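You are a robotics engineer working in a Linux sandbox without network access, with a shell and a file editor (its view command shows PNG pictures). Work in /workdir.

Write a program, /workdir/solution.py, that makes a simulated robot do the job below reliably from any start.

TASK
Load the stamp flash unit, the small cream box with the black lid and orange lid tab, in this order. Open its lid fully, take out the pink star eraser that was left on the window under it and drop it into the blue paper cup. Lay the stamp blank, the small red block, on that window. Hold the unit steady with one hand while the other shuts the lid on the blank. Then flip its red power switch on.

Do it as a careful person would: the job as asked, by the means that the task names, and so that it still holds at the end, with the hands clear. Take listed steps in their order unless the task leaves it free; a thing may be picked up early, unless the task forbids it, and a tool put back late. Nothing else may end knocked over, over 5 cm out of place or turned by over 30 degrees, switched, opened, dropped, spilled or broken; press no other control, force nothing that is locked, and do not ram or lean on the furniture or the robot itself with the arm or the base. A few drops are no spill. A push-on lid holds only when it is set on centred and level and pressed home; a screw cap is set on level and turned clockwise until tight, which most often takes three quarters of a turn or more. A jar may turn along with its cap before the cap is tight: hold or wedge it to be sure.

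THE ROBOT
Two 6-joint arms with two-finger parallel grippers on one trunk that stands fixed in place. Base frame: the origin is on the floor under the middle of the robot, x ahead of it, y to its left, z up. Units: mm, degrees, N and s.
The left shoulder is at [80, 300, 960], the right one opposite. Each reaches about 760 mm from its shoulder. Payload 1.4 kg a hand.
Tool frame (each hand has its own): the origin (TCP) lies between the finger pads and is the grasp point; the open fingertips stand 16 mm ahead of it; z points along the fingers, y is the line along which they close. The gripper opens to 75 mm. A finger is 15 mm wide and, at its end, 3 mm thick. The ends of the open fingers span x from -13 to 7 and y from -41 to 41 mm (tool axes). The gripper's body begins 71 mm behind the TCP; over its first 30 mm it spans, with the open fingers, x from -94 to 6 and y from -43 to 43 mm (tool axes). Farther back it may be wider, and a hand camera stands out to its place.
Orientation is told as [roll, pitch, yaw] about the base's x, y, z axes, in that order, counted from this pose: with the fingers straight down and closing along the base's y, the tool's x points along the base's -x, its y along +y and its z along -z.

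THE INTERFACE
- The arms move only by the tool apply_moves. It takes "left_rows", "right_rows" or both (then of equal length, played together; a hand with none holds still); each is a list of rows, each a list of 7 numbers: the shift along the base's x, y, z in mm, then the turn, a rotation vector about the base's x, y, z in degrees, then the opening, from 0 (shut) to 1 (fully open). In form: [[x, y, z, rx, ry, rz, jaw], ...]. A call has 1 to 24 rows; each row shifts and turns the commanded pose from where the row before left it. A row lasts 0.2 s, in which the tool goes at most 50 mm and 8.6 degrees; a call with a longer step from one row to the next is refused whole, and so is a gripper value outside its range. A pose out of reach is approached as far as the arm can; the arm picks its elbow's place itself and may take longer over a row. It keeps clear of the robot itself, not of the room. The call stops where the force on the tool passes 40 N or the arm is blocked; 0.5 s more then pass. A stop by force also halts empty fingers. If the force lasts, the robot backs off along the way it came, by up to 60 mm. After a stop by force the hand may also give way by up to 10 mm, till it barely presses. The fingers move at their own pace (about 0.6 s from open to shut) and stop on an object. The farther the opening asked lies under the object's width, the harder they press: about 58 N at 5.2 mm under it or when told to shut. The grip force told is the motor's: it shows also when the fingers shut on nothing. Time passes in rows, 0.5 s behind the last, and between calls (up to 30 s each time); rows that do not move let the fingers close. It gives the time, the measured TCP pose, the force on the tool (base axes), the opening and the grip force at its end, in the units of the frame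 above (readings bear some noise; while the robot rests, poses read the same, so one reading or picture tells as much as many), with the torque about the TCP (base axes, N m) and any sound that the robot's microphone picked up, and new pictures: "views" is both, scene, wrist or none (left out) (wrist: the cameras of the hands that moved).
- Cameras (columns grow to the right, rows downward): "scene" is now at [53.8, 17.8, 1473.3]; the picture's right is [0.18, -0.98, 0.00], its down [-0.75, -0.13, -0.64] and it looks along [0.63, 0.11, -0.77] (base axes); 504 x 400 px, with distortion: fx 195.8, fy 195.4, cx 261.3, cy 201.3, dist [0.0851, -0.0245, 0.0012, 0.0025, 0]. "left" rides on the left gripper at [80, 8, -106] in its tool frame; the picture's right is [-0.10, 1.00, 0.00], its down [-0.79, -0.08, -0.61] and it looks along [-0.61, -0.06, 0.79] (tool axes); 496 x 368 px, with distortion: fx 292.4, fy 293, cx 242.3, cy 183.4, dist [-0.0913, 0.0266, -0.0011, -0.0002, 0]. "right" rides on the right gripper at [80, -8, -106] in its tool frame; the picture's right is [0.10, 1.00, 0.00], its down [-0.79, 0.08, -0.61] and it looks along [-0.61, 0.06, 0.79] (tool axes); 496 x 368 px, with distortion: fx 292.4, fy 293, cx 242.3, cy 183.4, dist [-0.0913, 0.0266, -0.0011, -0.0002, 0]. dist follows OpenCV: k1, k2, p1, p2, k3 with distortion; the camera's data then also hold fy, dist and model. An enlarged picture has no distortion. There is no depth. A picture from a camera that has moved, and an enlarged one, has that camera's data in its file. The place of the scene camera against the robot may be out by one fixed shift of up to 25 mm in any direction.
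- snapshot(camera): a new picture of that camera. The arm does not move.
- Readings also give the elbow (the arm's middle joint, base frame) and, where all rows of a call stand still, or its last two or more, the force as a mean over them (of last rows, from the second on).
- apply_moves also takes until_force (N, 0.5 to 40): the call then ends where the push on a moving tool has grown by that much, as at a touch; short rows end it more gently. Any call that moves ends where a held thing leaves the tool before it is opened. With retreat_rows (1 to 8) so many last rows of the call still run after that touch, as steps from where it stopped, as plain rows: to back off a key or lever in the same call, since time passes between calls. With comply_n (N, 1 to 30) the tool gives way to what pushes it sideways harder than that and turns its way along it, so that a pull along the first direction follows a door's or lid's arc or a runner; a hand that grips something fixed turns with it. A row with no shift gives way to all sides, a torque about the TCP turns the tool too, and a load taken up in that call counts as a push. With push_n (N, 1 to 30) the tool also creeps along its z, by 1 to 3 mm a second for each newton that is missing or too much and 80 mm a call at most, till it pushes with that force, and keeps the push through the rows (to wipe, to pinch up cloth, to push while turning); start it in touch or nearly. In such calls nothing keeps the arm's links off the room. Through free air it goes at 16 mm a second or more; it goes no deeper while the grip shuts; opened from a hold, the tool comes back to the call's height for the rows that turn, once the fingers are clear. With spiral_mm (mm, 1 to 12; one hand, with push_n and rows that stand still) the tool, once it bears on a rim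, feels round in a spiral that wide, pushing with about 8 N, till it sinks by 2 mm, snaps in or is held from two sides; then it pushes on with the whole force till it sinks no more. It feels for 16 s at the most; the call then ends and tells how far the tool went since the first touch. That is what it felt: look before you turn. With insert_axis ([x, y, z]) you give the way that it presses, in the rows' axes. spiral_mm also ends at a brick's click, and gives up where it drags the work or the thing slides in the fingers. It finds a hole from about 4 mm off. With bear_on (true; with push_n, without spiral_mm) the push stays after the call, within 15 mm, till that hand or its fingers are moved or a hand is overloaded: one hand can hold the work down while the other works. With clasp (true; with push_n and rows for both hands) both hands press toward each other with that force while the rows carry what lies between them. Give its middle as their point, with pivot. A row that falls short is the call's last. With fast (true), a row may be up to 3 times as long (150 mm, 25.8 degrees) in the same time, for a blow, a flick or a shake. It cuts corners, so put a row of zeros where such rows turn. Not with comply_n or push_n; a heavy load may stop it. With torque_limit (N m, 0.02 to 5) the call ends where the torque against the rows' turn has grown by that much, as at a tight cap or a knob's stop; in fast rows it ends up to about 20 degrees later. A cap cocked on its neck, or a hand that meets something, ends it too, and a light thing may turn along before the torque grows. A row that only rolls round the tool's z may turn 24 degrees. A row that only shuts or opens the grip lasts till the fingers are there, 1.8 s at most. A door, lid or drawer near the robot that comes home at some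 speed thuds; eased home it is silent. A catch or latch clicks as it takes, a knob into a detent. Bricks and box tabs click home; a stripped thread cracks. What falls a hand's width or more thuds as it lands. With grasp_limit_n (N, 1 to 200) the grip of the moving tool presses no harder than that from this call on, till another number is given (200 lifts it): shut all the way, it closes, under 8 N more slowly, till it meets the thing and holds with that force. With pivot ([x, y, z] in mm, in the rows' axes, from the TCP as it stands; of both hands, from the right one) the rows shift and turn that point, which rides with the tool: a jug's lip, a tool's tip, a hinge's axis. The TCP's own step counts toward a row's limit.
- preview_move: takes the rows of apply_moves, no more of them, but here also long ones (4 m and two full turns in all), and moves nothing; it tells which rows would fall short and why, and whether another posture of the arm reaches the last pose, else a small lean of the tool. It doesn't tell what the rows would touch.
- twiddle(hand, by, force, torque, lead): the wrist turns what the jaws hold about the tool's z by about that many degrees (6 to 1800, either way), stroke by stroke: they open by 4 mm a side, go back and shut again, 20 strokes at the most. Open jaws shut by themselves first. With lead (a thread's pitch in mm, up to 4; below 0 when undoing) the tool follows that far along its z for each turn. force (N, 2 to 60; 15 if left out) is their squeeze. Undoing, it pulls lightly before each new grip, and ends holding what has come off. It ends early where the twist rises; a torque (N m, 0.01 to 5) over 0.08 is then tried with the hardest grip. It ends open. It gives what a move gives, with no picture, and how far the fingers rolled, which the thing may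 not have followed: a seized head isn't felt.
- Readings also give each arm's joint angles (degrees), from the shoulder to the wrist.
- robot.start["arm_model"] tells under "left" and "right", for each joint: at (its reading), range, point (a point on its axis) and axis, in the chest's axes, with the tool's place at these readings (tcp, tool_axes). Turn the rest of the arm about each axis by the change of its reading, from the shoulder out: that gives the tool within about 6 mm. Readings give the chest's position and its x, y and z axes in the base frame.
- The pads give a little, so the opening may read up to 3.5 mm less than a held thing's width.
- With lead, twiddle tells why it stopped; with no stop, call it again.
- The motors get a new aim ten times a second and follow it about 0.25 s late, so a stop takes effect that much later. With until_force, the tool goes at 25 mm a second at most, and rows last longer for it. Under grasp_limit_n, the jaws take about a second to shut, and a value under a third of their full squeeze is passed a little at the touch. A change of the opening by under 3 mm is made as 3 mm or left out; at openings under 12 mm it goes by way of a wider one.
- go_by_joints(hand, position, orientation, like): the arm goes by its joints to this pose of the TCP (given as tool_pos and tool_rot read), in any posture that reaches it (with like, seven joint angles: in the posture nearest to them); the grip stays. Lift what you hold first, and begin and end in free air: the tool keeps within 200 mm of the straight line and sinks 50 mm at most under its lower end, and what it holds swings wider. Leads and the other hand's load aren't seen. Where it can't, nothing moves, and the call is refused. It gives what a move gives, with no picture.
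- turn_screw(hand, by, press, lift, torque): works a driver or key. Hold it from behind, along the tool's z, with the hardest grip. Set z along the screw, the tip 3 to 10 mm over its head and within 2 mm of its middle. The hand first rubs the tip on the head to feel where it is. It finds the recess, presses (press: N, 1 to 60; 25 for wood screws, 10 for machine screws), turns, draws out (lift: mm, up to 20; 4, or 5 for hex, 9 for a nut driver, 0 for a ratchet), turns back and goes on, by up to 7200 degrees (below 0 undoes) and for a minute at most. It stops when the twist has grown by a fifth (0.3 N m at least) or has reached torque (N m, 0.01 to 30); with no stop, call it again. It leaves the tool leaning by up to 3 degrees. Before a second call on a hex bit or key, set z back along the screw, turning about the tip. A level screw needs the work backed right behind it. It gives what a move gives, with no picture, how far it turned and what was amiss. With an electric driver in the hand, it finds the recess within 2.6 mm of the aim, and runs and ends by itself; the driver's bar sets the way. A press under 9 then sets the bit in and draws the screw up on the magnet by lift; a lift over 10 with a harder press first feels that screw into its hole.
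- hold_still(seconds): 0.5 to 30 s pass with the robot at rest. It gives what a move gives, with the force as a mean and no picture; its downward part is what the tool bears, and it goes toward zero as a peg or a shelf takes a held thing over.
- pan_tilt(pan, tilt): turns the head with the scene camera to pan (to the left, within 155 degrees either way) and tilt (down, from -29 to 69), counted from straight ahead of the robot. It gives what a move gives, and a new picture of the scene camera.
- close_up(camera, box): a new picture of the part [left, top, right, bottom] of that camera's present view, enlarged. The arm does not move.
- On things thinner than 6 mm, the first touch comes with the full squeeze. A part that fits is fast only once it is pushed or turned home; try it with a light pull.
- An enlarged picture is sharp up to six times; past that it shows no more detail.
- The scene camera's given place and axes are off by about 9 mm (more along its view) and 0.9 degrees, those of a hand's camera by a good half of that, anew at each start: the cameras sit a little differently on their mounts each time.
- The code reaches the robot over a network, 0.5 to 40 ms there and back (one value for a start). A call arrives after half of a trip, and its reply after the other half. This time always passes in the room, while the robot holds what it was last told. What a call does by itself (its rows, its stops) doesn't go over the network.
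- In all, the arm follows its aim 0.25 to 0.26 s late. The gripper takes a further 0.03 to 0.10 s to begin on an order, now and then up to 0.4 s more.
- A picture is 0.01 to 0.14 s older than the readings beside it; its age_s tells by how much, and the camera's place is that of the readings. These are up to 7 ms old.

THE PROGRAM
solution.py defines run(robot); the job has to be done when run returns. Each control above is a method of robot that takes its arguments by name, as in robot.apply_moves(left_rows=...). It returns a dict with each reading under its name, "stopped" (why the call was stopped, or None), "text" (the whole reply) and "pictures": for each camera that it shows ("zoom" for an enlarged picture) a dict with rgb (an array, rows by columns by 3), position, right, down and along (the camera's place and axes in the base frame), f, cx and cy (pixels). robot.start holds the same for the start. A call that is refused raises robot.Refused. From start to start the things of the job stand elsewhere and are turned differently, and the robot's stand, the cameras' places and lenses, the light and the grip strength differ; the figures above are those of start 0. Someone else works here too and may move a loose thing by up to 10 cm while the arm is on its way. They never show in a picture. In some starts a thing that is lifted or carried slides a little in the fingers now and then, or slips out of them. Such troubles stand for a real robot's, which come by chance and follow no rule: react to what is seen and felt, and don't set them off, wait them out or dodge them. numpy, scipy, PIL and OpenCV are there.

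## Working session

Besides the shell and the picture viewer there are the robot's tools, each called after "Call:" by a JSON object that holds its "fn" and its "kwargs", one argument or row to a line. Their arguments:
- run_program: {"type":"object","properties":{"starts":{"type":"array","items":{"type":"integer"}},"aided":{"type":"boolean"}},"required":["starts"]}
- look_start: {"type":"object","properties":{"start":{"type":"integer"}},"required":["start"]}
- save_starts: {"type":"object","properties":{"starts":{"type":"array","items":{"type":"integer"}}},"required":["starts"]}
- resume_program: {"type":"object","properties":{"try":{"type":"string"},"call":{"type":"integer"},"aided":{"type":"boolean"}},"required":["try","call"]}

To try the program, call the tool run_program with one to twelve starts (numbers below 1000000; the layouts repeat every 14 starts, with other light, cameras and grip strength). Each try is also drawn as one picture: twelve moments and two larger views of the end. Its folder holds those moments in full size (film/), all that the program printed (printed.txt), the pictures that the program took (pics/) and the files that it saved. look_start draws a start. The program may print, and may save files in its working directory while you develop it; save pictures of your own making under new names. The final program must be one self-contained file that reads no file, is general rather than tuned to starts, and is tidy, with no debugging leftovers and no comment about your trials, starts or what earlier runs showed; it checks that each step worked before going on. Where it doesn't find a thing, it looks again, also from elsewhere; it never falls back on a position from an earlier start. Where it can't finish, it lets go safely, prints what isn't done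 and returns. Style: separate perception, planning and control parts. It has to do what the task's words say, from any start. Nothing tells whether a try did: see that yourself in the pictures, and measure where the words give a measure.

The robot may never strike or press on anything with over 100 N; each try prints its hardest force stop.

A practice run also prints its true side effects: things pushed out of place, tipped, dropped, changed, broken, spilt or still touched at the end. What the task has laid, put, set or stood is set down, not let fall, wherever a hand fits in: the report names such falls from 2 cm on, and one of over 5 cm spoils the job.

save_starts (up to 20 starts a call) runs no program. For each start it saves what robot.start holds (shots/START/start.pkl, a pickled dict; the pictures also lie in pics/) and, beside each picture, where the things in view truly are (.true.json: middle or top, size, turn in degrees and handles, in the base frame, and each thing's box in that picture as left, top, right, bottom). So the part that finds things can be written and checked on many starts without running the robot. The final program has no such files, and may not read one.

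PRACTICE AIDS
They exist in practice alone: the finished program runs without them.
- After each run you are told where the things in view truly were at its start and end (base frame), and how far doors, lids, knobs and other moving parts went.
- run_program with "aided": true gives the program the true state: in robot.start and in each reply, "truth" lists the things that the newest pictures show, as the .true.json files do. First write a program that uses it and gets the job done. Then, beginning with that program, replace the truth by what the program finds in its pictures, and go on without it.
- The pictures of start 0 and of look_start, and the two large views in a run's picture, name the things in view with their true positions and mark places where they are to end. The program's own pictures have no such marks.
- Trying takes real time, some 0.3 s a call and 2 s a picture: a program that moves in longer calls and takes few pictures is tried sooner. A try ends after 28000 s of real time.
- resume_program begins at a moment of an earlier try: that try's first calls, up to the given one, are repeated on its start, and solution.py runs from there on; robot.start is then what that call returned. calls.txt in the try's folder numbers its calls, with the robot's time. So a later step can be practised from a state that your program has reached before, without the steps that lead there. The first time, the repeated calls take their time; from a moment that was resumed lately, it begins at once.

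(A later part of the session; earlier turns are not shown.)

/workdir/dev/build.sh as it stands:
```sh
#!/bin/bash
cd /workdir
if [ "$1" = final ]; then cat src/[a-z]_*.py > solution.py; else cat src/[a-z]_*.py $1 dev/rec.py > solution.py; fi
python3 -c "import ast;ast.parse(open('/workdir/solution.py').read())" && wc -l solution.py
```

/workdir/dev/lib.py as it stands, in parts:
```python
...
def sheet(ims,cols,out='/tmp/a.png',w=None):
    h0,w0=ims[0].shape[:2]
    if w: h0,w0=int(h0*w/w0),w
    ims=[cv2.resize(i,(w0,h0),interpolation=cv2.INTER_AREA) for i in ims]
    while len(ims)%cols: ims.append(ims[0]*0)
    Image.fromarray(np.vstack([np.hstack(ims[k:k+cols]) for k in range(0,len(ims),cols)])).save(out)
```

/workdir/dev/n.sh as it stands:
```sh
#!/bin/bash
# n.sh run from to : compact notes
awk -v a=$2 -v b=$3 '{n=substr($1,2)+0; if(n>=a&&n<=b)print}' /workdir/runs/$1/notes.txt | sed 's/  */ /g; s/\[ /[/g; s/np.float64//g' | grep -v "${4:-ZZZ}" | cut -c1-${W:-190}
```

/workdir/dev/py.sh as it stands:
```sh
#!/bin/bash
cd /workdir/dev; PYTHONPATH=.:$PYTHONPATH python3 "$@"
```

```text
truly, at the start (base frame, mm): flash unit lid middle [683.0, -87.0, 991.0], turned to -0.0 degrees (shut 0.0, open 100.0); treat cup middle [570.0, -331.0, 915.0], turned 92.0 degrees; stamp blank middle [581.0, 103.0, 891.0], turned 90.0 degrees; stamp flash unit middle [670.0, -100.0, 931.0], turned -45.0 degrees; stamp flash unit power switch middle [547.0, -124.0, 916.0], turned to -0.0 degrees (shut 0.0, open 48.0); sign pouch middle [520.0, 350.0, 881.0], turned -91.0 degrees; sign pouch middle [524.0, 344.0, 882.0], turned -93.0 degrees; bunting flag middle [525.0, -470.0, 880.0], its own corners [[460.0, -415.0, 880.0], [460.0, -525.0, 880.0], [590.0, -525.0, 880.0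], [590.0, -415.0, 880.0]], 100% lying open; mini notebook drawer middle [631.0, 268.0, 759.0], slid to 0.0 (shut 0.0, open 315.0); heat bench ribbon spool drawer middle [631.0, -398.0, 759.0], slid to 0.0 (shut 0.0, open 315.0); stamp flash unit flash button middle [674.0, -195.0, 964.0], slid to -0.0 (shut 0.0, open 3.0); presser foot middle [710.0, -376.0, 995.0], slid to 30.0 (shut 0.0, open 30.0); laminator middle [760.0, 340.0, 960.0], turned -90.0 degrees; bar tack machine power switch middle [637.0, -620.0, 984.0], turned to -0.0 degrees (shut 0.0, open 48.0)
truly, at the end (base frame, mm): flash unit lid middle [683.0, -87.0, 992.0], turned to 0.3 degrees (shut 0.0, open 100.0); treat cup middle [570.0, -331.0, 915.0], turned 92.0 degrees; stamp blank middle [675.0, -97.0, 971.0], turned 56.0 degrees; flash window top [672.0, -98.0, 960.0], turned -45.0 degrees; stamp flash unit middle [670.0, -100.0, 931.0], turned -45.0 degrees; stamp flash unit power switch middle [548.0, -123.0, 928.0], turned to 48.0 degrees (shut 0.0, open 48.0); sign pouch middle [520.0, 350.0, 881.0], turned -91.0 degrees; sign pouch middle [524.0, 344.0, 882.0], turned -93.0 degrees; bunting flag middle [525.0, -470.0, 880.0], its own corners [[460.0, -415.0, 880.0], [460.0, -525.0, 880.0], [590.0, -525.0, 880.0], [590.0, -415.0, 880.0]], 100% lying open; laminator power switch middle [630.0, 375.0, 934.0], turned to -0.0 degrees (shut 0.0, open 48.0); bar tack machine sew button middle [632.0, -540.0, 934.0], slid to -0.0 (shut 0.0, open 3.0); tacker needle bar middle [700.0, -405.0, 1026.0], slid to -0.0 (shut 0.0, open 40.0); presser foot middle [710.0, -376.0, 995.0], slid to 30.0 (shut 0.0, open 30.0); bar tack machine power switch middle [637.0, -620.0, 984.0], turned to -0.0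 degrees (shut 0.0, open 48.0); thread reel middle [700.0, -540.0, 1154.0], turned -90.0 degrees; stamp flash unit flash button middle [674.0, -195.0, 964.0], slid to -0.0 (shut 0.0, open 3.0)
truly, parts that move: flash unit lid turns from 0 (shut) to 100 (open) degrees: -0 at the start, -0 to 100 on the way, 0.3 at the end; stamp flash unit power switch turns from 0 (shut) to 48 (open) degrees: -0 at the start, -0 to 48 on the way, 48 at the end; mini notebook drawer slides from 0 (shut) to 315 (open) mm: 0 at the start, 0 to 0 on the way, 0 at the end; heat bench ribbon spool drawer slides from 0 (shut) to 315 (open) mm: 0 at the start, 0 to 0 on the way, 0 at the end; stamp flash unit flash button slides from 0 (shut) to 3 (open) mm: -0 at the start, -0 to -0 on the way, -0 at the end; presser foot slides from 0 (shut) to 30 (open) mm: 30 at the start, 30 to 30 on the way, 30 at the end; bar tack machine power switch turns from 0 (shut) to 48 (open) degrees: -0 at the start, -0 to -0 on the way, -0 at the end; laminator power switch turns from 0 (shut) to 48 (open) degrees: -0 at the start, -0 to -0 on the way, -0 at the end
Done: the eraser is in the cup, the blank lies under the shut lid, and the unit is on.

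start 310: the program ran to its end; ended at 338 s after 199 calls; force stops 0; side effects: none; picture: runs/029_start310/film.png
truly, at the start (base frame, mm): flash unit lid middle [633.0, -37.0, 991.0], turned to -0.0 degrees (shut 0.0, open 100.0); treat cup middle [476.0, -292.0, 915.0], turned -103.0 degrees; stamp blank middle [477.0, 172.0, 891.0], turned -12.0 degrees; stamp flash unit middle [620.0, -50.0, 931.0], turned -45.0 degrees; stamp flash unit power switch middle [497.0, -74.0, 916.0], turned to -0.0 degrees (shut 0.0, open 48.0); sign pouch middle [470.0, 400.0, 881.0], turned -91.0 degrees; sign pouch middle [474.0, 394.0, 882.0], turned -93.0 degrees; bunting flag middle [475.0, -420.0, 880.0], its own corners [[410.0, -365.0, 880.0], [410.0, -475.0, 880.0], [540.0, -475.0, 880.0], [540.0, -365.0, 880.0]], 100% lying open; mini notebook drawer middle [581.0, 318.0, 759.0], slid to 0.0 (shut 0.0, open 315.0); laminator power switch middle [580.0, 425.0, 934.0], turned to -0.0 degrees (shut 0.0, open 48.0); heat bench ribbon spool drawer middle [581.0, -348.0, 759.0], slid to 0.0 (shut 0.0, open 315.0); bar tack machine sew button middle [582.0, -490.0, 934.0], slid to -0.0 (shut 0.0, open 3.0); stamp flash unit flash button middle [624.0, -145.0, 964.0], slid to -0.0 (shut 0.0, open 3.0); presser foot middle [660.0, -326.0, 995.0], slid to 30.0 (shut 0.0, open 30.0); bar tack machine power switch middle [587.0, -570.0, 984.0], turned to -0.0 degrees (shut 0.0, open 48.0); laminator middle [710.0, 390.0, 960.0], turned -90.0 degrees
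truly, at the end (base frame, mm): flash unit lid middle [633.0, -37.0, 992.0], turned to 0.2 degrees (shut 0.0, open 100.0); treat cup middle [476.0, -292.0, 915.0], turned -103.0 degrees; stamp blank middle [619.0, -45.0, 971.0], turned -34.0 degrees; flash window top [622.0, -48.0, 960.0], turned -45.0 degrees; stamp flash unit middle [620.0, -50.0, 931.0], turned -45.0 degrees; stamp flash unit power switch middle [498.0, -73.0, 928.0], turned to 48.0 degrees (shut 0.0, open 48.0); sign pouch middle [470.0, 400.0, 881.0], turned -91.0 degrees; sign pouch middle [474.0, 394.0, 882.0], turned -93.0 degrees; bunting flag middle [475.0, -420.0, 880.0], its own corners [[410.0, -365.0, 880.0], [410.0, -475.0, 880.0], [540.0, -475.0, 880.0], [540.0, -365.0, 880.0]], 100% lying open; laminator power switch middle [580.0, 425.0, 934.0], turned to -0.0 degrees (shut 0.0, open 48.0); bar tack machine sew button middle [582.0, -490.0, 934.0], slid to -0.0 (shut 0.0, open 3.0); tacker needle bar middle [650.0, -355.0, 1026.0], slid to -0.0 (shut 0.0, open 40.0); bar tack machine power switch middle [587.0, -570.0, 984.0], turned to -0.0 degrees (shut 0.0, open 48.0); presser foot middle [660.0, -326.0, 995.0], slid to 30.0 (shut 0.0, open 30.0); thread reel middle [650.0, -490.0, 1154.0], turned -90.0 degrees; laminator middle [710.0, 390.0, 960.0], turned -90.0 degrees
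truly, parts that move: flash unit lid turns from 0 (shut) to 100 (open) degrees: -0 at the start, -0 to 100 on the way, 0.2 at the end; stamp flash unit power switch turns from 0 (shut) to 48 (open) degrees: -0 at the start, -0 to 48 on the way, 48 at the end; mini notebook drawer slides from 0 (shut) to 315 (open) mm: 0 at the start, 0 to 0 on the way, 0 at the end; laminator power switch turns from 0 (shut) to 48 (open) degrees: -0 at the start, -0 to -0 on the way, -0 at the end; heat bench ribbon spool drawer slides from 0 (shut) to 315 (open) mm: 0 at the start, 0 to 0 on the way, 0 at the end; bar tack machine sew button slides from 0 (shut) to 3 (open) mm: -0 at the start, -0 to -0 on the way, -0 at the end; stamp flash unit flash button slides from 0 (shut) to 3 (open) mm: -0 at the start, -0 to -0 on the way, -0 at the end; presser foot slides from 0 (shut) to 30 (open) mm: 30 at the start, 30 to 30 on the way, 30 at the end
Done: the eraser is in the cup, the blank lies under the shut lid, and the unit is on.

start 311: the program ran to its end; ended at 18 s after 20 calls; force stops 0; side effects: none; picture: runs/029_start311/film.png
truly, at the start (base frame, mm): flash unit lid middle [733.0, 63.0, 991.0], turned to -0.0 degrees (shut 0.0, open 100.0); treat cup middle [603.0, -145.0, 915.0], turned 93.0 degrees; stamp blank middle [631.0, 254.0, 891.0], turned 91.0 degrees; stamp flash unit middle [720.0, 50.0, 931.0], turned -45.0 degrees; stamp flash unit power switch middle [597.0, 26.0, 916.0], turned to -0.0 degrees (shut 0.0, open 48.0); bunting flag middle [575.0, -320.0, 880.0], its own corners [[510.0, -265.0, 880.0], [510.0, -375.0, 880.0], [640.0, -375.0, 880.0], [640.0, -265.0, 880.0]], 100% lying open; sign pouch middle [574.0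, 494.0, 882.0], turned -93.0 degrees; sign pouch middle [570.0, 500.0, 881.0], turned -91.0 degrees; heat bench ribbon spool drawer middle [681.0, -248.0, 759.0], slid to 0.0 (shut 0.0, open 315.0); mini notebook drawer middle [681.0, 418.0, 759.0], slid to 0.0 (shut 0.0, open 315.0); bar tack machine power switch middle [687.0, -470.0, 984.0], turned to -0.0 degrees (shut 0.0, open 48.0); presser foot middle [760.0, -226.0, 995.0], slid to 30.0 (shut 0.0, open 30.0); stamp flash unit flash button middle [724.0, -45.0, 964.0], slid to -0.0 (shut 0.0, open 3.0)
truly, at the end (base frame, mm): flash unit lid middle [733.0, 63.0, 991.0], turned to -0.0 degrees (shut 0.0, open 100.0); treat cup middle [603.0, -145.0, 915.0], turned 93.0 degrees; stamp blank middle [631.0, 254.0, 891.0], turned 91.0 degrees; stamp flash unit middle [720.0, 50.0, 931.0], turned -45.0 degrees; stamp flash unit power switch middle [597.0, 26.0, 916.0], turned to -0.0 degrees (shut 0.0, open 48.0); bunting flag middle [575.0, -320.0, 880.0], its own corners [[510.0, -265.0, 880.0], [510.0, -375.0, 880.0], [640.0, -375.0, 880.0], [640.0, -265.0, 880.0]], 100% lying open; sign pouch middle [570.0, 500.0, 881.0], turned -91.0 degrees; sign pouch middle [574.0, 494.0, 882.0], turned -93.0 degrees; bar tack machine power switch middle [687.0, -470.0, 984.0], turned to -0.0 degrees (shut 0.0, open 48.0); bar tack machine sew button middle [682.0, -390.0, 934.0], slid to -0.0 (shut 0.0, open 3.0); laminator power switch middle [680.0, 525.0, 934.0], turned to -0.0 degrees (shut 0.0, open 48.0); thread reel middle [750.0, -390.0, 1154.0], turned -90.0 degrees; tacker handwheel middle [750.0, -523.0, 1085.0], turned to 0.0 degrees (shut 0.0, open 360.0); tacker needle bar middle [750.0, -255.0, 1026.0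], slid to -0.0 (shut 0.0, open 40.0); presser foot middle [760.0, -226.0, 995.0], slid to 30.0 (shut 0.0, open 30.0)
truly, parts that move: flash unit lid turns from 0 (shut) to 100 (open) degrees: -0 at the start, -0 to -0 on the way, -0 at the end; stamp flash unit power switch turns from 0 (shut) to 48 (open) degrees: -0 at the start, -0 to -0 on the way, -0 at the end; heat bench ribbon spool drawer slides from 0 (shut) to 315 (open) mm: 0 at the start, 0 to 0 on the way, 0 at the end; mini notebook drawer slides from 0 (shut) to 315 (open) mm: 0 at the start, 0 to 0 on the way, 0 at the end; bar tack machine power switch turns from 0 (shut) to 48 (open) degrees: -0 at the start, -0 to -0 on the way, -0 at the end; presser foot slides from 0 (shut) to 30 (open) mm: 30 at the start, 30 to 30 on the way, 30 at the end; stamp flash unit flash button slides from 0 (shut) to 3 (open) mm: -0 at the start, -0 to -0 on the way, -0 at the end; laminator power switch turns from 0 (shut) to 48 (open) degrees: -0 at the start, -0 to -0 on the way, -0 at the end
open_lid: found no way to reach the lid
open_lid: found no way to reach the lid
open_lid: found no way to reach the lid
open_lid: found no way to reach the lid
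open_lid: found no way to reach the lid
Giving up (found no way to reach the lid). Not done: open the lid; drop the eraser into the cup; lay the blank on the window; shut the lid; switch the unit on
```

```bash
cd /workdir; dev/build.sh; cat runs/029_start311/calls.txt | cut -c1-150 | head -24; grep -n "snapshot" runs/029_start301/calls.txt | tail -32 | cut -c1-100; ls runs/029_start301/pics | grep png | tail -50 | tr '\n' ' '
```

```text
1802 solution.py
1 1.9 s apply_moves
2 4.7 s apply_moves
3 5.4 s apply_moves
4 5.4 s snapshot
5 7.4 s apply_moves
6 10.1 s apply_moves
7 10.8 s apply_moves
8 10.8 s snapshot
9 12.1 s pan_tilt
10 12.1 s snapshot
11 12.5 s close_up
12 12.9 s snapshot
13 12.9 s close_up
14 13.0 s snapshot
15 13.1 s close_up
16 15.6 s close_up
17 16.2 s close_up
18 16.9 s close_up
19 17.6 s close_up
20 18.3 s close_up
116:116 185.1 s snapshot
118:118 188.6 s snapshot
124:124 199.2 s snapshot
126:126 203.2 s snapshot
130:130 212.1 s snapshot
162:162 285.6 s snapshot
163:163 286.1 s snapshot
168:168 296.1 s snapshot
170:170 301.6 s snapshot
201:201 351.4 s snapshot
205:205 358.6 s snapshot
207:207 362.1 s snapshot
213:213 372.7 s snapshot
215:215 376.6 s snapshot
220:220 387.0 s snapshot
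252:252 458.6 s snapshot
253:253 459.1 s snapshot
258:258 469.1 s snapshot
260:260 474.9 s snapshot
294:294 530.2 s snapshot
298:298 537.7 s snapshot
300:300 541.4 s snapshot
306:306 551.3 s snapshot
308:308 555.3 s snapshot
347:347 643.1 s snapshot
348:348 643.6 s snapshot
352:352 652.5 s snapshot
353:353 653.0 s snapshot
358:358 658.5 s snapshot
361:361 663.5 s snapshot
363:363 669.5 s snapshot
365:365 671.8 s snapshot
142_left.png 145_left.png 152_right.png 154_right.png 159_scene.png 160_zoom.png 193_zoom.png 196_left.png 197_left.png 200_zoom.png 202_left.png 205_left.png 237_zoom.png 238_scene.png 239_zoom.png 240_zoom.png 242_left.png 244_left.png 251_right.png 253_right.png 258_scene.png 259_zoom.png 290_zoom.png 293_left.png 294_left.png 297_zoom.png 299_left.png 301_left.png 336_zoom.png 337_scene.png 338_zoom.png 339_zoom.png 341_left.png 343_left.png 349_right.png 351_right.png 391_zoom.png 393_left.png 394_left.png 398_right.png 399_right.png 402_zoom.png 403_zoom.png 404_scene.png 405_zoom.png 407_right.png 409_right.png 411_right.png 425_zoom.png 426_zoom.png 
```

Call:
{"fn": "run_program", "kwargs": {
  "starts": [311,301,306],
  "aided": true
}}

```text
start 311: the program ran to its end; ended at 19 s after 20 calls; force stops 0; side effects: none; picture: runs/030_start311/film.png
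truly, at the start (base frame, mm): flash unit lid middle [733.0, 63.0, 991.0], turned to -0.0 degrees (shut 0.0, open 100.0); treat cup middle [603.0, -145.0, 915.0], turned 93.0 degrees; stamp blank middle [631.0, 254.0, 891.0], turned 91.0 degrees; stamp flash unit middle [720.0, 50.0, 931.0], turned -45.0 degrees; stamp flash unit power switch middle [597.0, 26.0, 916.0], turned to -0.0 degrees (shut 0.0, open 48.0); bunting flag middle [575.0, -320.0, 880.0], its own corners [[510.0, -265.0, 880.0], [510.0, -375.0, 880.0], [640.0, -375.0, 880.0], [640.0, -265.0, 880.0]], 100% lying open; sign pouch middle [574.0, 494.0, 882.0], turned -93.0 degrees; sign pouch middle [570.0, 500.0, 881.0], turned -91.0 degrees; heat bench ribbon spool drawer middle [681.0, -248.0, 759.0], slid to 0.0 (shut 0.0, open 315.0); mini notebook drawer middle [681.0, 418.0, 759.0], slid to 0.0 (shut 0.0, open 315.0); bar tack machine power switch middle [687.0, -470.0, 984.0], turned to -0.0 degrees (shut 0.0, open 48.0); presser foot middle [760.0, -226.0, 995.0], slid to 30.0 (shut 0.0, open 30.0); stamp flash unit flash button middle [724.0, -45.0, 964.0], slid to -0.0 (shut 0.0, open 3.0)
truly, at the end (base frame, mm): flash unit lid middle [733.0, 63.0, 991.0], turned to -0.0 degrees (shut 0.0, open 100.0); treat cup middle [603.0, -145.0, 915.0], turned 93.0 degrees; stamp blank middle [631.0, 254.0, 891.0], turned 91.0 degrees; stamp flash unit middle [720.0, 50.0, 931.0], turned -45.0 degrees; stamp flash unit power switch middle [597.0, 26.0, 916.0], turned to -0.0 degrees (shut 0.0, open 48.0); bunting flag middle [575.0, -320.0, 880.0], its own corners [[510.0, -265.0, 880.0], [510.0, -375.0, 880.0], [640.0, -375.0, 880.0], [640.0, -265.0, 880.0]], 100% lying open; sign pouch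 middle [570.0, 500.0, 881.0], turned -91.0 degrees; sign pouch middle [574.0, 494.0, 882.0], turned -93.0 degrees; bar tack machine power switch middle [687.0, -470.0, 984.0], turned to -0.0 degrees (shut 0.0, open 48.0); bar tack machine sew button middle [682.0, -390.0, 934.0], slid to -0.0 (shut 0.0, open 3.0); laminator power switch middle [680.0, 525.0, 934.0], turned to -0.0 degrees (shut 0.0, open 48.0); thread reel middle [750.0, -390.0, 1154.0], turned -90.0 degrees; tacker handwheel middle [750.0, -523.0, 1085.0], turned to 0.0 degrees (shut 0.0, open 360.0); tacker needle bar middle [750.0, -255.0, 1026.0], slid to -0.0 (shut 0.0, open 40.0); presser foot middle [760.0, -226.0, 995.0], slid to 30.0 (shut 0.0, open 30.0)
truly, parts that move: flash unit lid turns from 0 (shut) to 100 (open) degrees: -0 at the start, -0 to -0 on the way, -0 at the end; stamp flash unit power switch turns from 0 (shut) to 48 (open) degrees: -0 at the start, -0 to -0 on the way, -0 at the end; heat bench ribbon spool drawer slides from 0 (shut) to 315 (open) mm: 0 at the start, 0 to 0 on the way, 0 at the end; mini notebook drawer slides from 0 (shut) to 315 (open) mm: 0 at the start, 0 to 0 on the way, 0 at the end; bar tack machine power switch turns from 0 (shut) to 48 (open) degrees: -0 at the start, -0 to -0 on the way, -0 at the end; presser foot slides from 0 (shut) to 30 (open) mm: 30 at the start, 30 to 30 on the way, 30 at the end; stamp flash unit flash button slides from 0 (shut) to 3 (open) mm: -0 at the start, -0 to -0 on the way, -0 at the end; laminator power switch turns from 0 (shut) to 48 (open) degrees: -0 at the start, -0 to -0 on the way, -0 at the end
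open_lid: found no way to reach the lid
open_lid: found no way to reach the lid
open_lid: found no way to reach the lid
open_lid: found no way to reach the lid
open_lid: found no way to reach the lid
Giving up (found no way to reach the lid). Not done: open the lid; drop the eraser into the cup; lay the blank on the window; shut the lid; switch the unit on

start 301: the program ran to its end; ended at 527 s after 294 calls; force stops 0; side effects: none; picture: runs/030_start301/film.png
truly, at the start (base frame, mm): flash unit lid middle [683.0, -37.0, 991.0], turned to -0.0 degrees (shut 0.0, open 100.0); treat cup middle [564.0, -260.0, 915.0], turned 105.0 degrees; stamp blank middle [598.0, 137.0, 891.0], turned -36.0 degrees; stamp flash unit middle [670.0, -50.0, 931.0], turned -45.0 degrees; stamp flash unit power switch middle [547.0, -74.0, 916.0], turned to -0.0 degrees (shut 0.0, open 48.0); sign pouch middle [524.0, 394.0, 882.0], turned -93.0 degrees; sign pouch middle [520.0, 400.0, 881.0], turned -91.0 degrees; bunting flag middle [525.0, -420.0, 880.0], its own corners [[460.0, -365.0, 880.0], [460.0, -475.0, 880.0], [590.0, -475.0, 880.0], [590.0, -365.0, 880.0]], 100% lying open; mini notebook drawer middle [631.0, 318.0, 759.0], slid to 0.0 (shut 0.0, open 315.0); heat bench ribbon spool drawer middle [631.0, -348.0, 759.0], slid to 0.0 (shut 0.0, open 315.0); stamp flash unit flash button middle [674.0, -145.0, 964.0], slid to -0.0 (shut 0.0, open 3.0); presser foot middle [710.0, -326.0, 995.0], slid to 30.0 (shut 0.0, open 30.0); bar tack machine power switch middle [637.0, -570.0, 984.0], turned to -0.0 degrees (shut 0.0, open 48.0); laminator middle [760.0, 390.0, 960.0], turned -90.0 degrees; thread reel middle [700.0, -490.0, 1154.0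], turned -90.0 degrees
truly, at the end (base frame, mm): flash unit lid middle [683.0, -37.0, 992.0], turned to 0.2 degrees (shut 0.0, open 100.0); treat cup middle [563.0, -260.0, 915.0], turned 105.0 degrees; stamp blank middle [673.0, -49.0, 971.0], turned -32.0 degrees; flash window top [672.0, -48.0, 960.0], turned -45.0 degrees; stamp flash unit middle [670.0, -50.0, 931.0], turned -45.0 degrees; stamp flash unit power switch middle [548.0, -73.0, 928.0], turned to 48.0 degrees (shut 0.0, open 48.0); sign pouch middle [520.0, 400.0, 881.0], turned -91.0 degrees; sign pouch middle [524.0, 394.0, 882.0], turned -93.0 degrees; bunting flag middle [525.0, -420.0, 880.0], its own corners [[460.0, -365.0, 880.0], [460.0, -475.0, 880.0], [590.0, -475.0, 880.0], [590.0, -365.0, 880.0]], 100% lying open; laminator power switch middle [630.0, 425.0, 934.0], turned to -0.0 degrees (shut 0.0, open 48.0); bar tack machine sew button middle [632.0, -490.0, 934.0], slid to -0.0 (shut 0.0, open 3.0); tacker needle bar middle [700.0, -355.0, 1026.0], slid to -0.0 (shut 0.0, open 40.0); bar tack machine power switch middle [637.0, -570.0, 984.0], turned to -0.0 degrees (shut 0.0, open 48.0); presser foot middle [710.0, -326.0, 995.0], slid to 30.0 (shut 0.0, open 30.0); thread reel middle [700.0, -490.0, 1154.0], turned -90.0 degrees; stamp flash unit flash button middle [674.0, -145.0, 964.0], slid to -0.0 (shut 0.0, open 3.0)
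truly, parts that move: flash unit lid turns from 0 (shut) to 100 (open) degrees: -0 at the start, -0 to 100 on the way, 0.2 at the end; stamp flash unit power switch turns from 0 (shut) to 48 (open) degrees: -0 at the start, -0 to 48 on the way, 48 at the end; mini notebook drawer slides from 0 (shut) to 315 (open) mm: 0 at the start, 0 to 0 on the way, 0 at the end; heat bench ribbon spool drawer slides from 0 (shut) to 315 (open) mm: 0 at the start, 0 to 0 on the way, 0 at the end; stamp flash unit flash button slides from 0 (shut) to 3 (open) mm: -0 at the start, -0 to -0 on the way, -0 at the end; presser foot slides from 0 (shut) to 30 (open) mm: 30 at the start, 30 to 30 on the way, 30 at the end; bar tack machine power switch turns from 0 (shut) to 48 (open) degrees: -0 at the start, -0 to -0 on the way, -0 at the end; laminator power switch turns from 0 (shut) to 48 (open) degrees: -0 at the start, -0 to -0 on the way, -0 at the end
shut_lid: the blank is not seen under the lid where it was laid
Done: the eraser is in the cup, the blank lies under the shut lid, and the unit is on.

start 306: the program ran to its end; ended at 538 s after 305 calls; force stops 0; side effects: none; picture: runs/030_start306/film.png
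truly, at the start (base frame, mm): flash unit lid middle [683.0, -87.0, 991.0], turned to -0.0 degrees (shut 0.0, open 100.0); treat cup middle [475.0, -279.0, 915.0], turned -2.0 degrees; stamp blank middle [573.0, 177.0, 891.0], turned -47.0 degrees; stamp flash unit middle [670.0, -100.0, 931.0], turned -45.0 degrees; stamp flash unit power switch middle [547.0, -124.0, 916.0], turned to -0.0 degrees (shut 0.0, open 48.0); sign pouch middle [520.0, 350.0, 881.0], turned -91.0 degrees; sign pouch middle [524.0, 344.0, 882.0], turned -93.0 degrees; mini notebook drawer middle [631.0, 268.0, 759.0], slid to 0.0 (shut 0.0, open 315.0); bunting flag middle [525.0, -470.0, 880.0], its own corners [[460.0, -415.0, 880.0], [460.0, -525.0, 880.0], [590.0, -525.0, 880.0], [590.0, -415.0, 880.0]], 100% lying open; heat bench ribbon spool drawer middle [631.0, -398.0, 759.0], slid to 0.0 (shut 0.0, open 315.0); laminator middle [760.0, 340.0, 960.0], turned -90.0 degrees; stamp flash unit flash button middle [674.0, -195.0, 964.0], slid to -0.0 (shut 0.0, open 3.0); bar tack machine sew button middle [632.0, -540.0, 934.0], slid to -0.0 (shut 0.0, open 3.0); presser foot middle [710.0, -376.0, 995.0], slid to 30.0 (shut 0.0, open 30.0)
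truly, at the end (base frame, mm): flash unit lid middle [683.0, -87.0, 992.0], turned to 0.2 degrees (shut 0.0, open 100.0); treat cup middle [475.0, -279.0, 915.0], turned -3.0 degrees; stamp blank middle [673.0, -97.0, 971.0], turned -32.0 degrees; flash window top [672.0, -98.0, 960.0], turned -45.0 degrees; stamp flash unit middle [670.0, -100.0, 931.0], turned -45.0 degrees; stamp flash unit power switch middle [548.0, -123.0, 928.0], turned to 48.0 degrees (shut 0.0, open 48.0); sign pouch middle [520.0, 350.0, 881.0], turned -91.0 degrees; sign pouch middle [524.0, 344.0, 882.0], turned -93.0 degrees; bunting flag middle [525.0, -470.0, 880.0], its own corners [[460.0, -415.0, 880.0], [460.0, -525.0, 880.0], [590.0, -525.0, 880.0], [590.0, -415.0, 880.0]], 100% lying open; laminator power switch middle [630.0, 375.0, 934.0], turned to -0.0 degrees (shut 0.0, open 48.0); bar tack machine sew button middle [632.0, -540.0, 934.0], slid to -0.0 (shut 0.0, open 3.0); tacker needle bar middle [700.0, -405.0, 1026.0], slid to -0.0 (shut 0.0, open 40.0); presser foot middle [710.0, -376.0, 995.0], slid to 30.0 (shut 0.0, open 30.0); bar tack machine power switch middle [637.0, -620.0, 984.0], turned to -0.0 degrees (shut 0.0, open 48.0); thread reel middle [700.0, -540.0, 1154.0], turned -90.0 degrees; stamp flash unit flash button middle [674.0, -195.0, 964.0], slid to -0.0 (shut 0.0, open 3.0)
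truly, parts that move: flash unit lid turns from 0 (shut) to 100 (open) degrees: -0 at the start, -0 to 100 on the way, 0.2 at the end; stamp flash unit power switch turns from 0 (shut) to 48 (open) degrees: -0 at the start, -0 to 48 on the way, 48 at the end; mini notebook drawer slides from 0 (shut) to 315 (open) mm: 0 at the start, 0 to 0 on the way, 0 at the end; heat bench ribbon spool drawer slides from 0 (shut) to 315 (open) mm: 0 at the start, 0 to 0 on the way, 0 at the end; stamp flash unit flash button slides from 0 (shut) to 3 (open) mm: -0 at the start, -0 to -0 on the way, -0 at the end; bar tack machine sew button slides from 0 (shut) to 3 (open) mm: -0 at the start, -0 to -0 on the way, -0 at the end; presser foot slides from 0 (shut) to 30 (open) mm: 30 at the start, 30 to 30 on the way, 30 at the end; laminator power switch turns from 0 (shut) to 48 (open) degrees: -0 at the start, -0 to -0 on the way, -0 at the end
shut_lid: the blank is not seen under the lid where it was laid
Done: the eraser is in the cup, the blank lies under the shut lid, and the unit is on.
```

```bash
cd /workdir; dev/n.sh 030_start311 0 18; for s in 301 306; do echo == $s; grep -B2 " under " runs/030_start$s/notes.txt | cut -c1-220; ls runs/030_start$s | grep under | tr '\n' ' '; done; cat dev/lib.py; cat dev/t2.py
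```

```text
[0] == survey 0 t 0.00
[2] travel left err [-2.8 0.1 1.5]
[3] gap left 75.00 75.00 0.10
[4] mount left [5.4 0.6 -3.1 0. 0.1 -0. ] 0.96
[6] travel right err [-1.4 2.5 -0.8]
[7] gap right 75.00 75.00 0.00
[8] mount right [3.4 -0.6 5.4 0. 0.2 0. ] 0.98
[11] unit (array([744.4, 44.2, 879.3]), (-45.6)) [0. 0. 6.9 -0.5 -0.4 0. ] share 0.94 bod171/172 but30/30 dis50/50 lev11/14 lid127/142 pla37/38 tab41/52 win44/44
[13] thing cup True [626.3 -149.5 879.3] u [55.8 -219.9 0. ] 4 0
[15] thing blank True [657.7 248.1 879.3] u [-206.4 80.7 0. ] 90 0
[15] == open_lid 0 t 12.20
[16] fit_unit True [744.4 44.3 879.3] -45.60 lid 0.03 -24.00 share 0.91 bod99/101 but18/18 dis28/28 lev10/10 lid68/85 pla21/22 tab25/32 win26/27
[16] PRINT open_lid: found no way to reach the lid
[16] == open_lid 1 t 12.20
[17] fit_unit True [744.4 44.3 879.3] -45.60 lid 0.01 -24.00 share 0.90 bod99/101 but18/18 dis28/28 lev10/10 lid66/85 pla21/22 tab24/32 win26/27
[17] PRINT open_lid: found no way to reach the lid
[17] == open_lid 2 t 12.20
[18] fit_unit True [744.4 44.3 879.3] -45.60 lid 0.01 -24.00 share 0.92 bod99/101 but18/18 dis28/28 lev10/10 lid69/85 pla21/22 tab25/32 win26/27
[18] PRINT open_lid: found no way to reach the lid
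[18] == open_lid 3 t 12.20
== 301
[163]   travel left err [-1.3  0.3 -4.4]
[164]   fix left FAIL [-128.4  -36.4  129.7] d [0. 0. 0.] [0. 0. 0.] x [0.2 0.  0.  0. ] share 0.47 bod35/95 but13/23 lev5/12 lid94/110 pla1/10 tab2/38 win22/81
[165]   under False [-261.7  -66.8  103.8] [0 0 0 0 0 4 4 4 4 5 5 5 5]
[166]   travel left err [-0.5 -1.   3.4]
[167]   gap left 75.00 75.10 0.00
[167] PRINT shut_lid: the blank is not seen under the lid where it was laid
--
[255]   travel left err [-1.2  1.  -3.7]
[256]   fix left OK [-130.5  -32.8  129.5] d [-1.6  3.1 -0.8] [0.2 0.  0.1] x [-0.2  0.   0.   0. ] share 0.57 bod61/96 but19/23 lev8/12 lid98/109 pla1/10 tab4/36 win19/81
[257]   under True [-263.7  -63.5  103.5] [0 3 5 4 5 4 5 5 5 5 5 1 0]
--
[260]   travel right err [-1.8 -0.3 -2.4]
[261]   fix right OK [ -56.7 -114.9  133.3] d [ 0.7 -1.2  0.9] [-0.3 -0.4 -0.1] x [0.3 0.  0.  0. ] share 0.63 bod71/82 but17/23 dis20/20 lid59/102 pla15/15 tab8/38 win33/73
[262]   under True [-111.4 -243.7  106.1] [1 3 4 4 5 5 5 5 5 4 4 1 0]
--
[293]   fit_unit True [684.9 -67.3 880.2] -45.14 lid 0.24 -24.18 share 0.88 bod96/100 but18/18 dis28/28 lev0/10 lid66/85 pla23/23 tab26/32 win27/28
[294]   lever True 22.55 [np.float64(0.04), np.float64(0.71), np.float64(0.71)]
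[294] PRINT Done: the eraser is in the cup, the blank lies under the shut lid, and the unit is on.
d165_under.png d257_under.png d262_under.png == 306
[172]   travel left err [-2.8  1.5 -7. ]
[173]   fix left FAIL [-135.8  -31.2  131.5] d [0. 0. 0.] [0. 0. 0.] x [0.4 0.  0.  0. ] share 0.55 bod50/95 but8/23 lev7/12 lid76/117 pla1/10 tab31/38 win33/81
[174]   under False [-266.7  -56.5  102.7] [-1 -1 -1 -1  2  4  4  4  4  4  5  4  4]
[175]   travel left err [ 0.9 -1.1  1.7]
[176]   gap left 75.00 75.00 0.00
[176] PRINT shut_lid: the blank is not seen under the lid where it was laid
--
[269]   travel left err [ 0.2 -2.4  0.3]
[270]   fix left OK [-133.1  -26.1  141.5] d [-2.2  5.8  2.7] [0.8 0.1 1. ] x [0.3 0.  0.  0. ] share 0.52 bod38/91 but11/23 lev7/9 lid76/117 pla1/6 tab33/38 win24/81
[271]   under True [-263.2  -52.3  110.2] [-1  2  5  4  4  4  4  4  5  5  5  2 -1]
--
[274]   travel right err [-1.4 -2.2 -4.7]
[275]   fix right OK [ -59.3 -124.1  127.2] d [ 1.5 -1.5  1.6] [-0.3 -0.1 -0.2] x [-0.5  0.   0.   0. ] share 0.68 bod70/84 but20/23 dis20/20 lid74/91 pla15/15 tab1/36 win32/73
[276]   under True [-113.5 -243.1  105.1] [ 0  3  4  4  4  4  4  3  3  3  3  0 -1]
--
[304]   fit_unit True [659.7 -90.3 880.4] -45.44 lid 0.33 -23.20 share 0.87 bod95/100 but18/18 dis28/28 lev1/10 lid65/85 pla22/23 tab26/32 win27/28
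[305]   lever True 24.08 [np.float64(0.04), np.float64(0.67), np.float64(0.71)]
[305] PRINT Done: the eraser is in the cup, the blank lies under the shut lid, and the unit is on.
d174_under.png d271_under.png d276_under.png import glob,pickle,sys,os
for f in sorted(glob.glob('/workdir/src/[a-z]_*.py')): exec(compile(open(f).read(),f,'exec'))
np.set_printoptions(suppress=True, precision=1, linewidth=220)
from PIL import Image
def load(run): return pickle.load(open(glob.glob(f'/workdir/runs/{run}*')[0]+'/log.pkl','rb'))
def rpose(r,h): return Pose(r[h+'_tool_pos'],Rotation.from_euler('xyz',r[h+'_tool_rot'],degrees=True).as_matrix()@FINGERS_DOWN)
def draw(view,parts,scale=1):
    im=cv2.resize(view.rgb,None,fx=scale,fy=scale,interpolation=cv2.INTER_CUBIC); o=Outline(view,parts,3)
    for p,s in zip(o.pixels,view.shows(o.pixels)): cv2.circle(im,tuple(np.round((p+.5)*scale-.5).astype(int)),1 if scale>1 else 0,(0,255,0) if s else (255,0,255),-1)
    return im
def sheet(ims,cols,out='/tmp/a.png',w=None):
    h0,w0=ims[0].shape[:2]
    if w: h0,w0=int(h0*w/w0),w
    ims=[cv2.resize(i,(w0,h0),interpolation=cv2.INTER_AREA) for i in ims]
    while len(ims)%cols: ims.append(ims[0]*0)
    Image.fromarray(np.vstack([np.hstack(ims[k:k+cols]) for k in range(0,len(ims),cols)])).save(out)
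from lib import *
import time
LAY={0:(670,100,503,-138,491,156,-154),1:(670,-100,570,-331,581,103,90),2:(620,-50,476,-292,477,172,-12),3:(720,50,603,-145,631,254,91),4:(720,50,567,-211,595,232,-72),5:(620,-100,473,-353,479,183,119),6:(670,-100,510,-348,534,76,-30),7:(670,-50,564,-260,598,137,-36),8:(720,50,587,-159,540,217,-143),9:(620,50,502,-200,435,272,107),10:(620,-50,468,-240,444,141,136),11:(670,-50,542,-242,579,131,-49),12:(670,-100,475,-279,573,177,-47),13:(620,50,510,-179,492,313,101)}
class R0: pass
def setup(s):
    r=R0(); r.start=pickle.load(open(f'/workdir/shots/{s}/start.pkl','rb')); job=Job(r); b=job.bench; l=LAY[s]
    b.unit=Pose((l[0],l[1],880),turn(Z*-45)); b.cup.place=Pose((l[2],l[3],880)); b.blank.place=Pose((l[4],l[5],880),turn(Z*l[6])); b.eraser.place=Pose((l[0]+1.6,l[1]+2.2,960),turn(Z*36))
    return job,b
def d(h,p,b,gap=60,but=None,t=SUPPORTS): return f'{h.side[0]} t{tilt_of(p):.0f} sw{wrap(heading(p.R[:,2])-h.arm.azimuth(p.p)):.0f} j3={h.joints_for(p)[2]:.0f} c{clearance(hand_points(h.side,gap),p,b.obstacles(but),t):.0f}'
def tr(f):
    try: return f()
    except Trouble as e: return str(e)
def one(s):
    job,b=setup(s); H=job.hands; t0=time.time(); out=[]
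    h,edge=plan_fork(H,b); out.append(f'fork {h.side[0]}{edge} j3 {[round(h.joints_for(fork_pose(h,b.unit,edge,a,17))[2]) for a in (0,104)]}'); b.lid=100
    def g(th,tg):
        G=plan_grasp(H,b,th,tg); return f'{th.name} {d(G.hand,G.pose,b,open_gap(G.width),th)} w{G.width:.0f} rel{tilt_of(G.release):.0f}'
    out.append(tr(lambda:g(b.eraser,b.cup.place.at(Z*90)))); b.eraser.place=None; out.append(tr(lambda:g(b.blank,b.unit.at(WINDOW))))
    b.blank.place=Pose(b.unit.at(WINDOW))
    def hold():
        p=plan_hold(H[1],b,h,edge); sw=np.vstack([fork_pose(h,b.unit,edge,a,dd).at(hand_points('left',34)) for a in range(-4,70,6) for dd in (-45,17)])
        return f'hold u{b.unit.local(p.at(FINGERTIP))[0]:.0f} {d(H[1],p,b,0)} hh{Sweep(sw,0).distance(p.at(hand_points("right",0))).min():.0f} lid{clearance(hand_points("right",0),p,[q for a in range(0,50,3) for q in b.fixture(a)[1:3]]):.0f}'
    out.append(tr(hold)); b.lid=0
    def pinch():
        hh,p=plan_flip(H,b); return f'pinch t{tilt_of(p):.0f} off{wrap(heading(p.R[:,2])-45):.0f} {hh.side[0]}'
    out.append(tr(pinch)); out.append(tr(lambda:'peek t%.0f'%tilt_of(plan_peek(H[1],b,b.cup.place.at(Z*30),70))))
    return f'{s} '+' | '.join(out)+f' {time.time()-t0:.0f}s'
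if __name__=='__main__':
    from multiprocessing import Pool
    print(*Pool(os.cpu_count()).map(one,range(14)),sep='\n')
```

```bash
cd /workdir; cat > /tmp/x.py <<'E'
from lib import *
ims=[np.array(Image.open(f'/workdir/runs/{p}.png').convert('RGB')) for p in ('030_start301/d164_fix','030_start301/d256_fix','030_start306/d173_fix','030_start306/d270_fix')]
sheet([cv2.resize(i,None,fx=1.6,fy=1.6,interpolation=cv2.INTER_CUBIC) for i in ims],2)
E
dev/py.sh /tmp/x.py; cat dev/harvest.py dev/sg.py dev/t13.py
```

```text
"""Replays logged runs with the program that made them and stores the inputs of every sight()."""
import sys,glob,pickle,copy,os,numpy as np
from multiprocessing import Pool
def one(folder):
    out='/workdir/dev/sights/'+os.path.basename(folder)+'.pkl'
    if os.path.exists(out): return
    src=open(folder+'/solution.py').read().split('# ---- development recorder')[0]
    G={'__name__':'m'}; exec(compile(src,'sol','exec'),G); G['print']=lambda *a:None
    L=pickle.load(open(folder+'/log.pkl','rb'))
    class End(BaseException): pass
    class R:
        Refused=KeyError; start=L[0][2]; n=0
        def __getattr__(s,name):
            def f(**k):
                R.n+=1
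                if R.n>=len(L) or L[R.n][0]!=name: raise End
                return L[R.n][2]
            return f
    cases=[]; s0=G['Job'].sight
    P=lambda p:p and (p.p.copy(),p.R.copy())
    def sight(job,hand,thing=None):
        b=job.bench
        c=dict(n=R.n+1,side=hand.side,bias=hand.bias.copy(),cov=hand.covariance.copy(),last=P(hand.last_fix),mount=P(hand.mount),
               load=hand.load and hand.load.name,hold=P(hand.hold),thing=thing and thing.name,unit=P(b.unit),lid=b.lid,lever=b.lever,
               things={t.name:(P(t.place),t.rests.index(t.rest)) for t in (b.cup,b.eraser,b.blank)},caller=sys._getframe(1).f_code.co_name,
               before={k:v for k,v in job.rig.state.items() if k!='pictures'})
        ok=s0(job,hand,thing); c.update(ok=ok,reply=L[R.n][2],pose=P(hand.pose),lid_after=b.lid); cases.append(c); return ok
    G['Job'].sight=sight
    try: G['run'](R())
    except End: pass
    pickle.dump((L[0][2],cases),open(out,'wb')); print(folder,R.n,len(L),len(cases),flush=True)
if __name__=='__main__':
    os.makedirs('/workdir/dev/sights',exist_ok=True)
    Pool(2).map(one,sorted(f for a in sys.argv[1:] for f in glob.glob(f'/workdir/runs/{a}*') if os.path.exists(f+'/log.pkl')),1)
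from lib import *
def cases(pat='*'):
    for f in sorted(glob.glob(f'/workdir/dev/sights/{pat}.pkl')):
        start,cs=pickle.load(open(f,'rb'))
        for c in cs: c['start']=start; c['run']=os.path.basename(f)[:-4]; yield c
P=lambda t:t and Pose(*t)
def restore(c):
    class R:
        start=c['start']; Refused=KeyError
        def snapshot(s,camera): return c['reply']
    job=Job(R()); job.rig.state=c['before']; b=job.bench; h=job.hands[c['side']=='right']
    b.unit,b.lid,b.lever=P(c['unit']),c['lid'],c['lever']
    for n,(p,r) in c['things'].items(): t=getattr(b,n); t.place=P(p); t.rest=t.rests[r]
    h.bias,h.covariance,h.last_fix,h.mount,h.hold=c['bias'].copy(),c['cov'].copy(),P(c['last']),P(c['mount']),P(c['hold'])
    h.load=c['load'] and getattr(b,c['load'])
    return job,b,h,c['thing'] and getattr(b,c['thing'])
FITS=[]
_i=Fit.__init__
def _init(s,*a,**k): _i(s,*a,**k); FITS.append(s)
Fit.__init__=_init
def sh(f): return f'score {f.score:.0f} share {f.share():.2f} '+' '.join(f'{k[:3]}{a}/{b}' for k,(a,b) in f.matched.items())
from sg import *
from multiprocessing import Pool
import collections
def one(f):
    rng=np.random.default_rng(1); out=[]
    for c in cases(f):
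        for pert in (0,1):
            job,b,h,t=restore(c)
            if pert:
                h.bias=h.bias+Hand.BIAS_DRIFT*rng.normal(size=9)*(2.5 if c['caller']!='orient' else 4)*np.r_[[.6]*6,1,1,1]
            d0=norm(h.pose.p-c['pose'][0]); ok=job.sight(h,t); f_=FITS[-1]; del FITS[:]
            out.append((c['run'],c['n'],c['caller'],c['thing'],pert,c['ok'],ok,d0,norm(h.pose.p-c['pose'][0]),sh(f_),round(c['lid'])))
    return out
if __name__=='__main__':
    R=sum(Pool(2).map(one,[os.path.basename(f)[:-4] for f in sorted(glob.glob(f'sights/{sys.argv[1]}.pkl'))],1),[])
    G=collections.defaultdict(list)
    for r in R:
        G[r[2],r[3],r[10]>50,r[4]].append(r)
        if r[5]!=r[6] or (r[5] and r[8]>5): print(*r[:7],'%.1f %.1f'%r[7:9],r[9])
    for k,g in sorted(G.items(),key=str): print(k,len(g),'ok',sum(r[6] for r in g),'prior %.1f'%np.median([r[7] for r in g]),'after',np.percentile([r[8] for r in g if r[5]],[50,90,100]))
```

View /tmp/a.png

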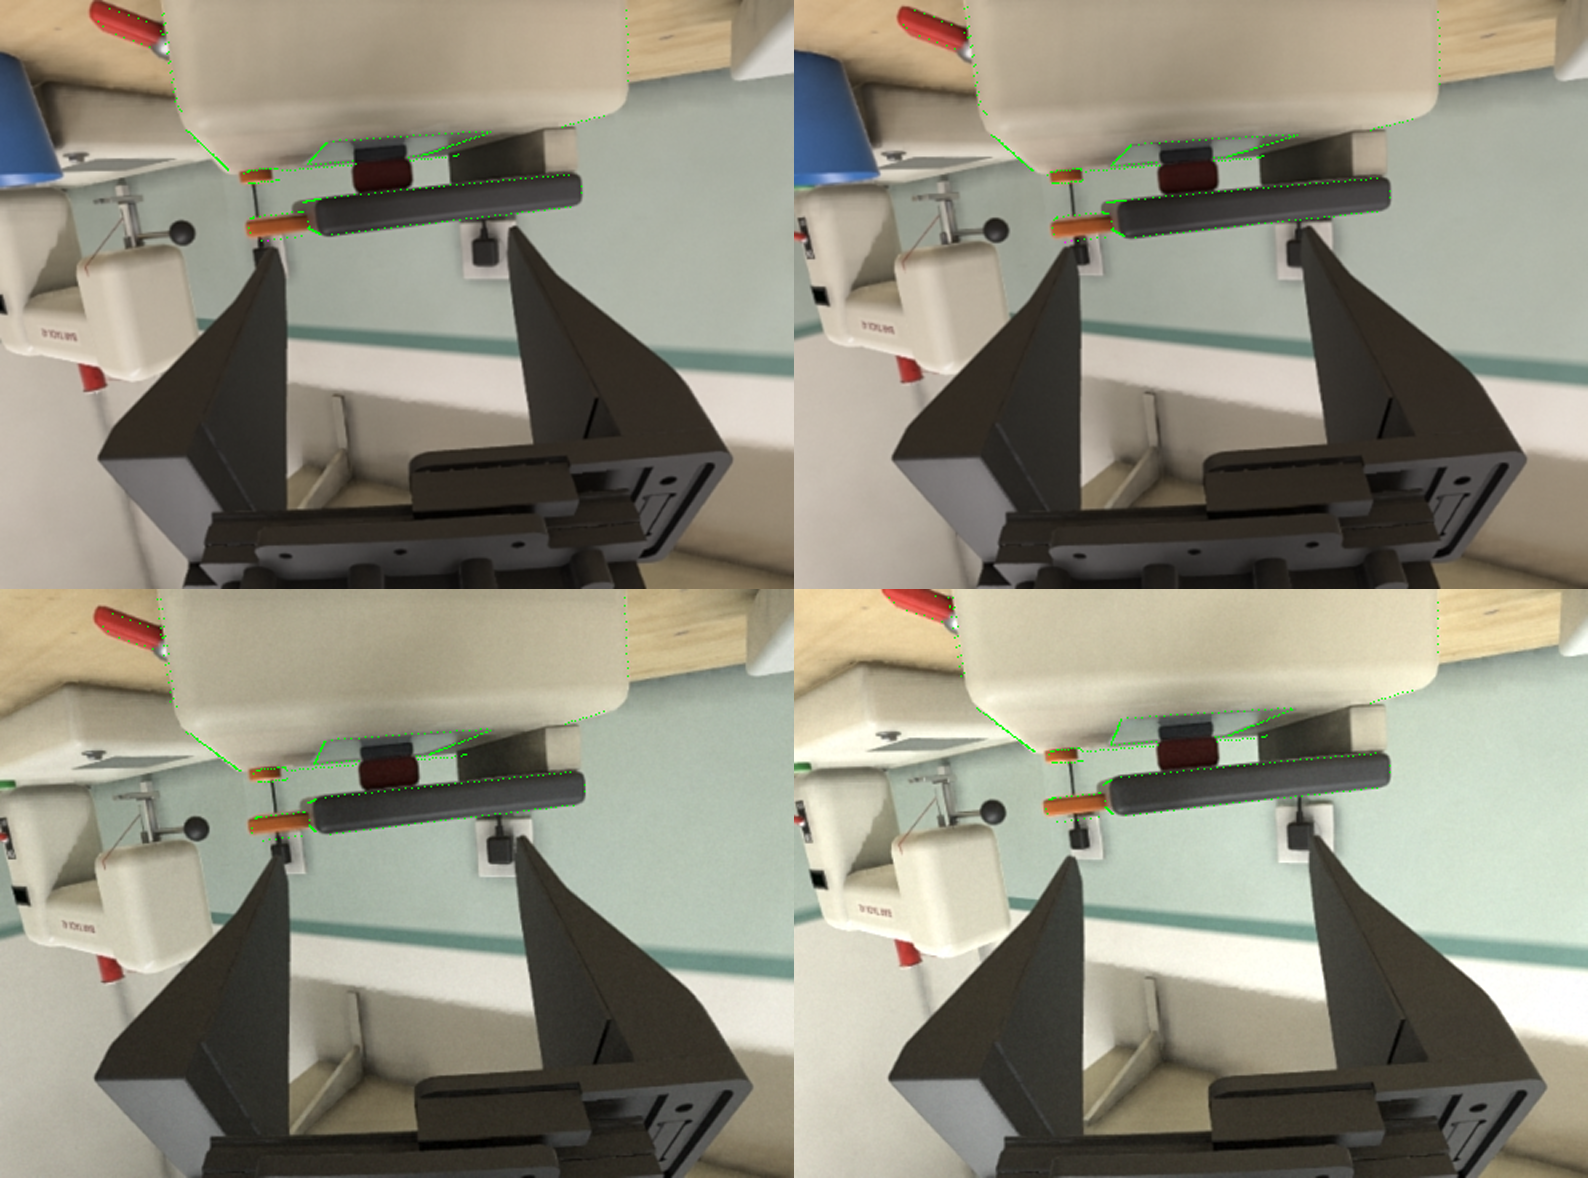

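```bash
cd /workdir; cat dev/ed.py dev/py.sh; ls dev/sights | tr '\n' ' '; (time dev/py.sh dev/harvest.py 027 028 030) 2>&1 | tail -20
```

```text
S={}
def edit(p):
    S['p']='/workdir/'+p; S['s']=open(S['p']).read()
def save(): open(S['p'],'w').write(S['s'])
def rep(a,b):
    assert S['s'].count(a)==1,(a,S['s'].count(a)); S['s']=S['s'].replace(a,b); save()
def between(a,b,new):
    s=S['s']; assert s.count(a)==1,(a,s.count(a)); i=s.index(a); j=s.index(b,i); S['s']=s[:i]+new+s[j:]; save()
#!/bin/bash
cd /workdir/dev; PYTHONPATH=.:$PYTHONPATH python3 "$@"
017_start18.pkl 017_start19.pkl 017_start21.pkl 017_start22.pkl 017_start23.pkl 017_start24.pkl 018_start32.pkl 018_start33.pkl 018_start37.pkl 018_start38.pkl 022_start10.pkl 022_start2.pkl 023_start100.pkl 023_start101.pkl 023_start102.pkl 023_start103.pkl 023_start104.pkl 023_start105.pkl 023_start106.pkl 023_start107.pkl 023_start108.pkl 023_start109.pkl 023_start110.pkl 023_start111.pkl 024_start101.pkl 024_start102.pkl 024_start110.pkl 
python3.13: can't open file '/workdir/dev/dev/harvest.py': [Errno 2] No such file or directory

real	0m0.018s
user	0m0.008s
sys	0m0.010s
```

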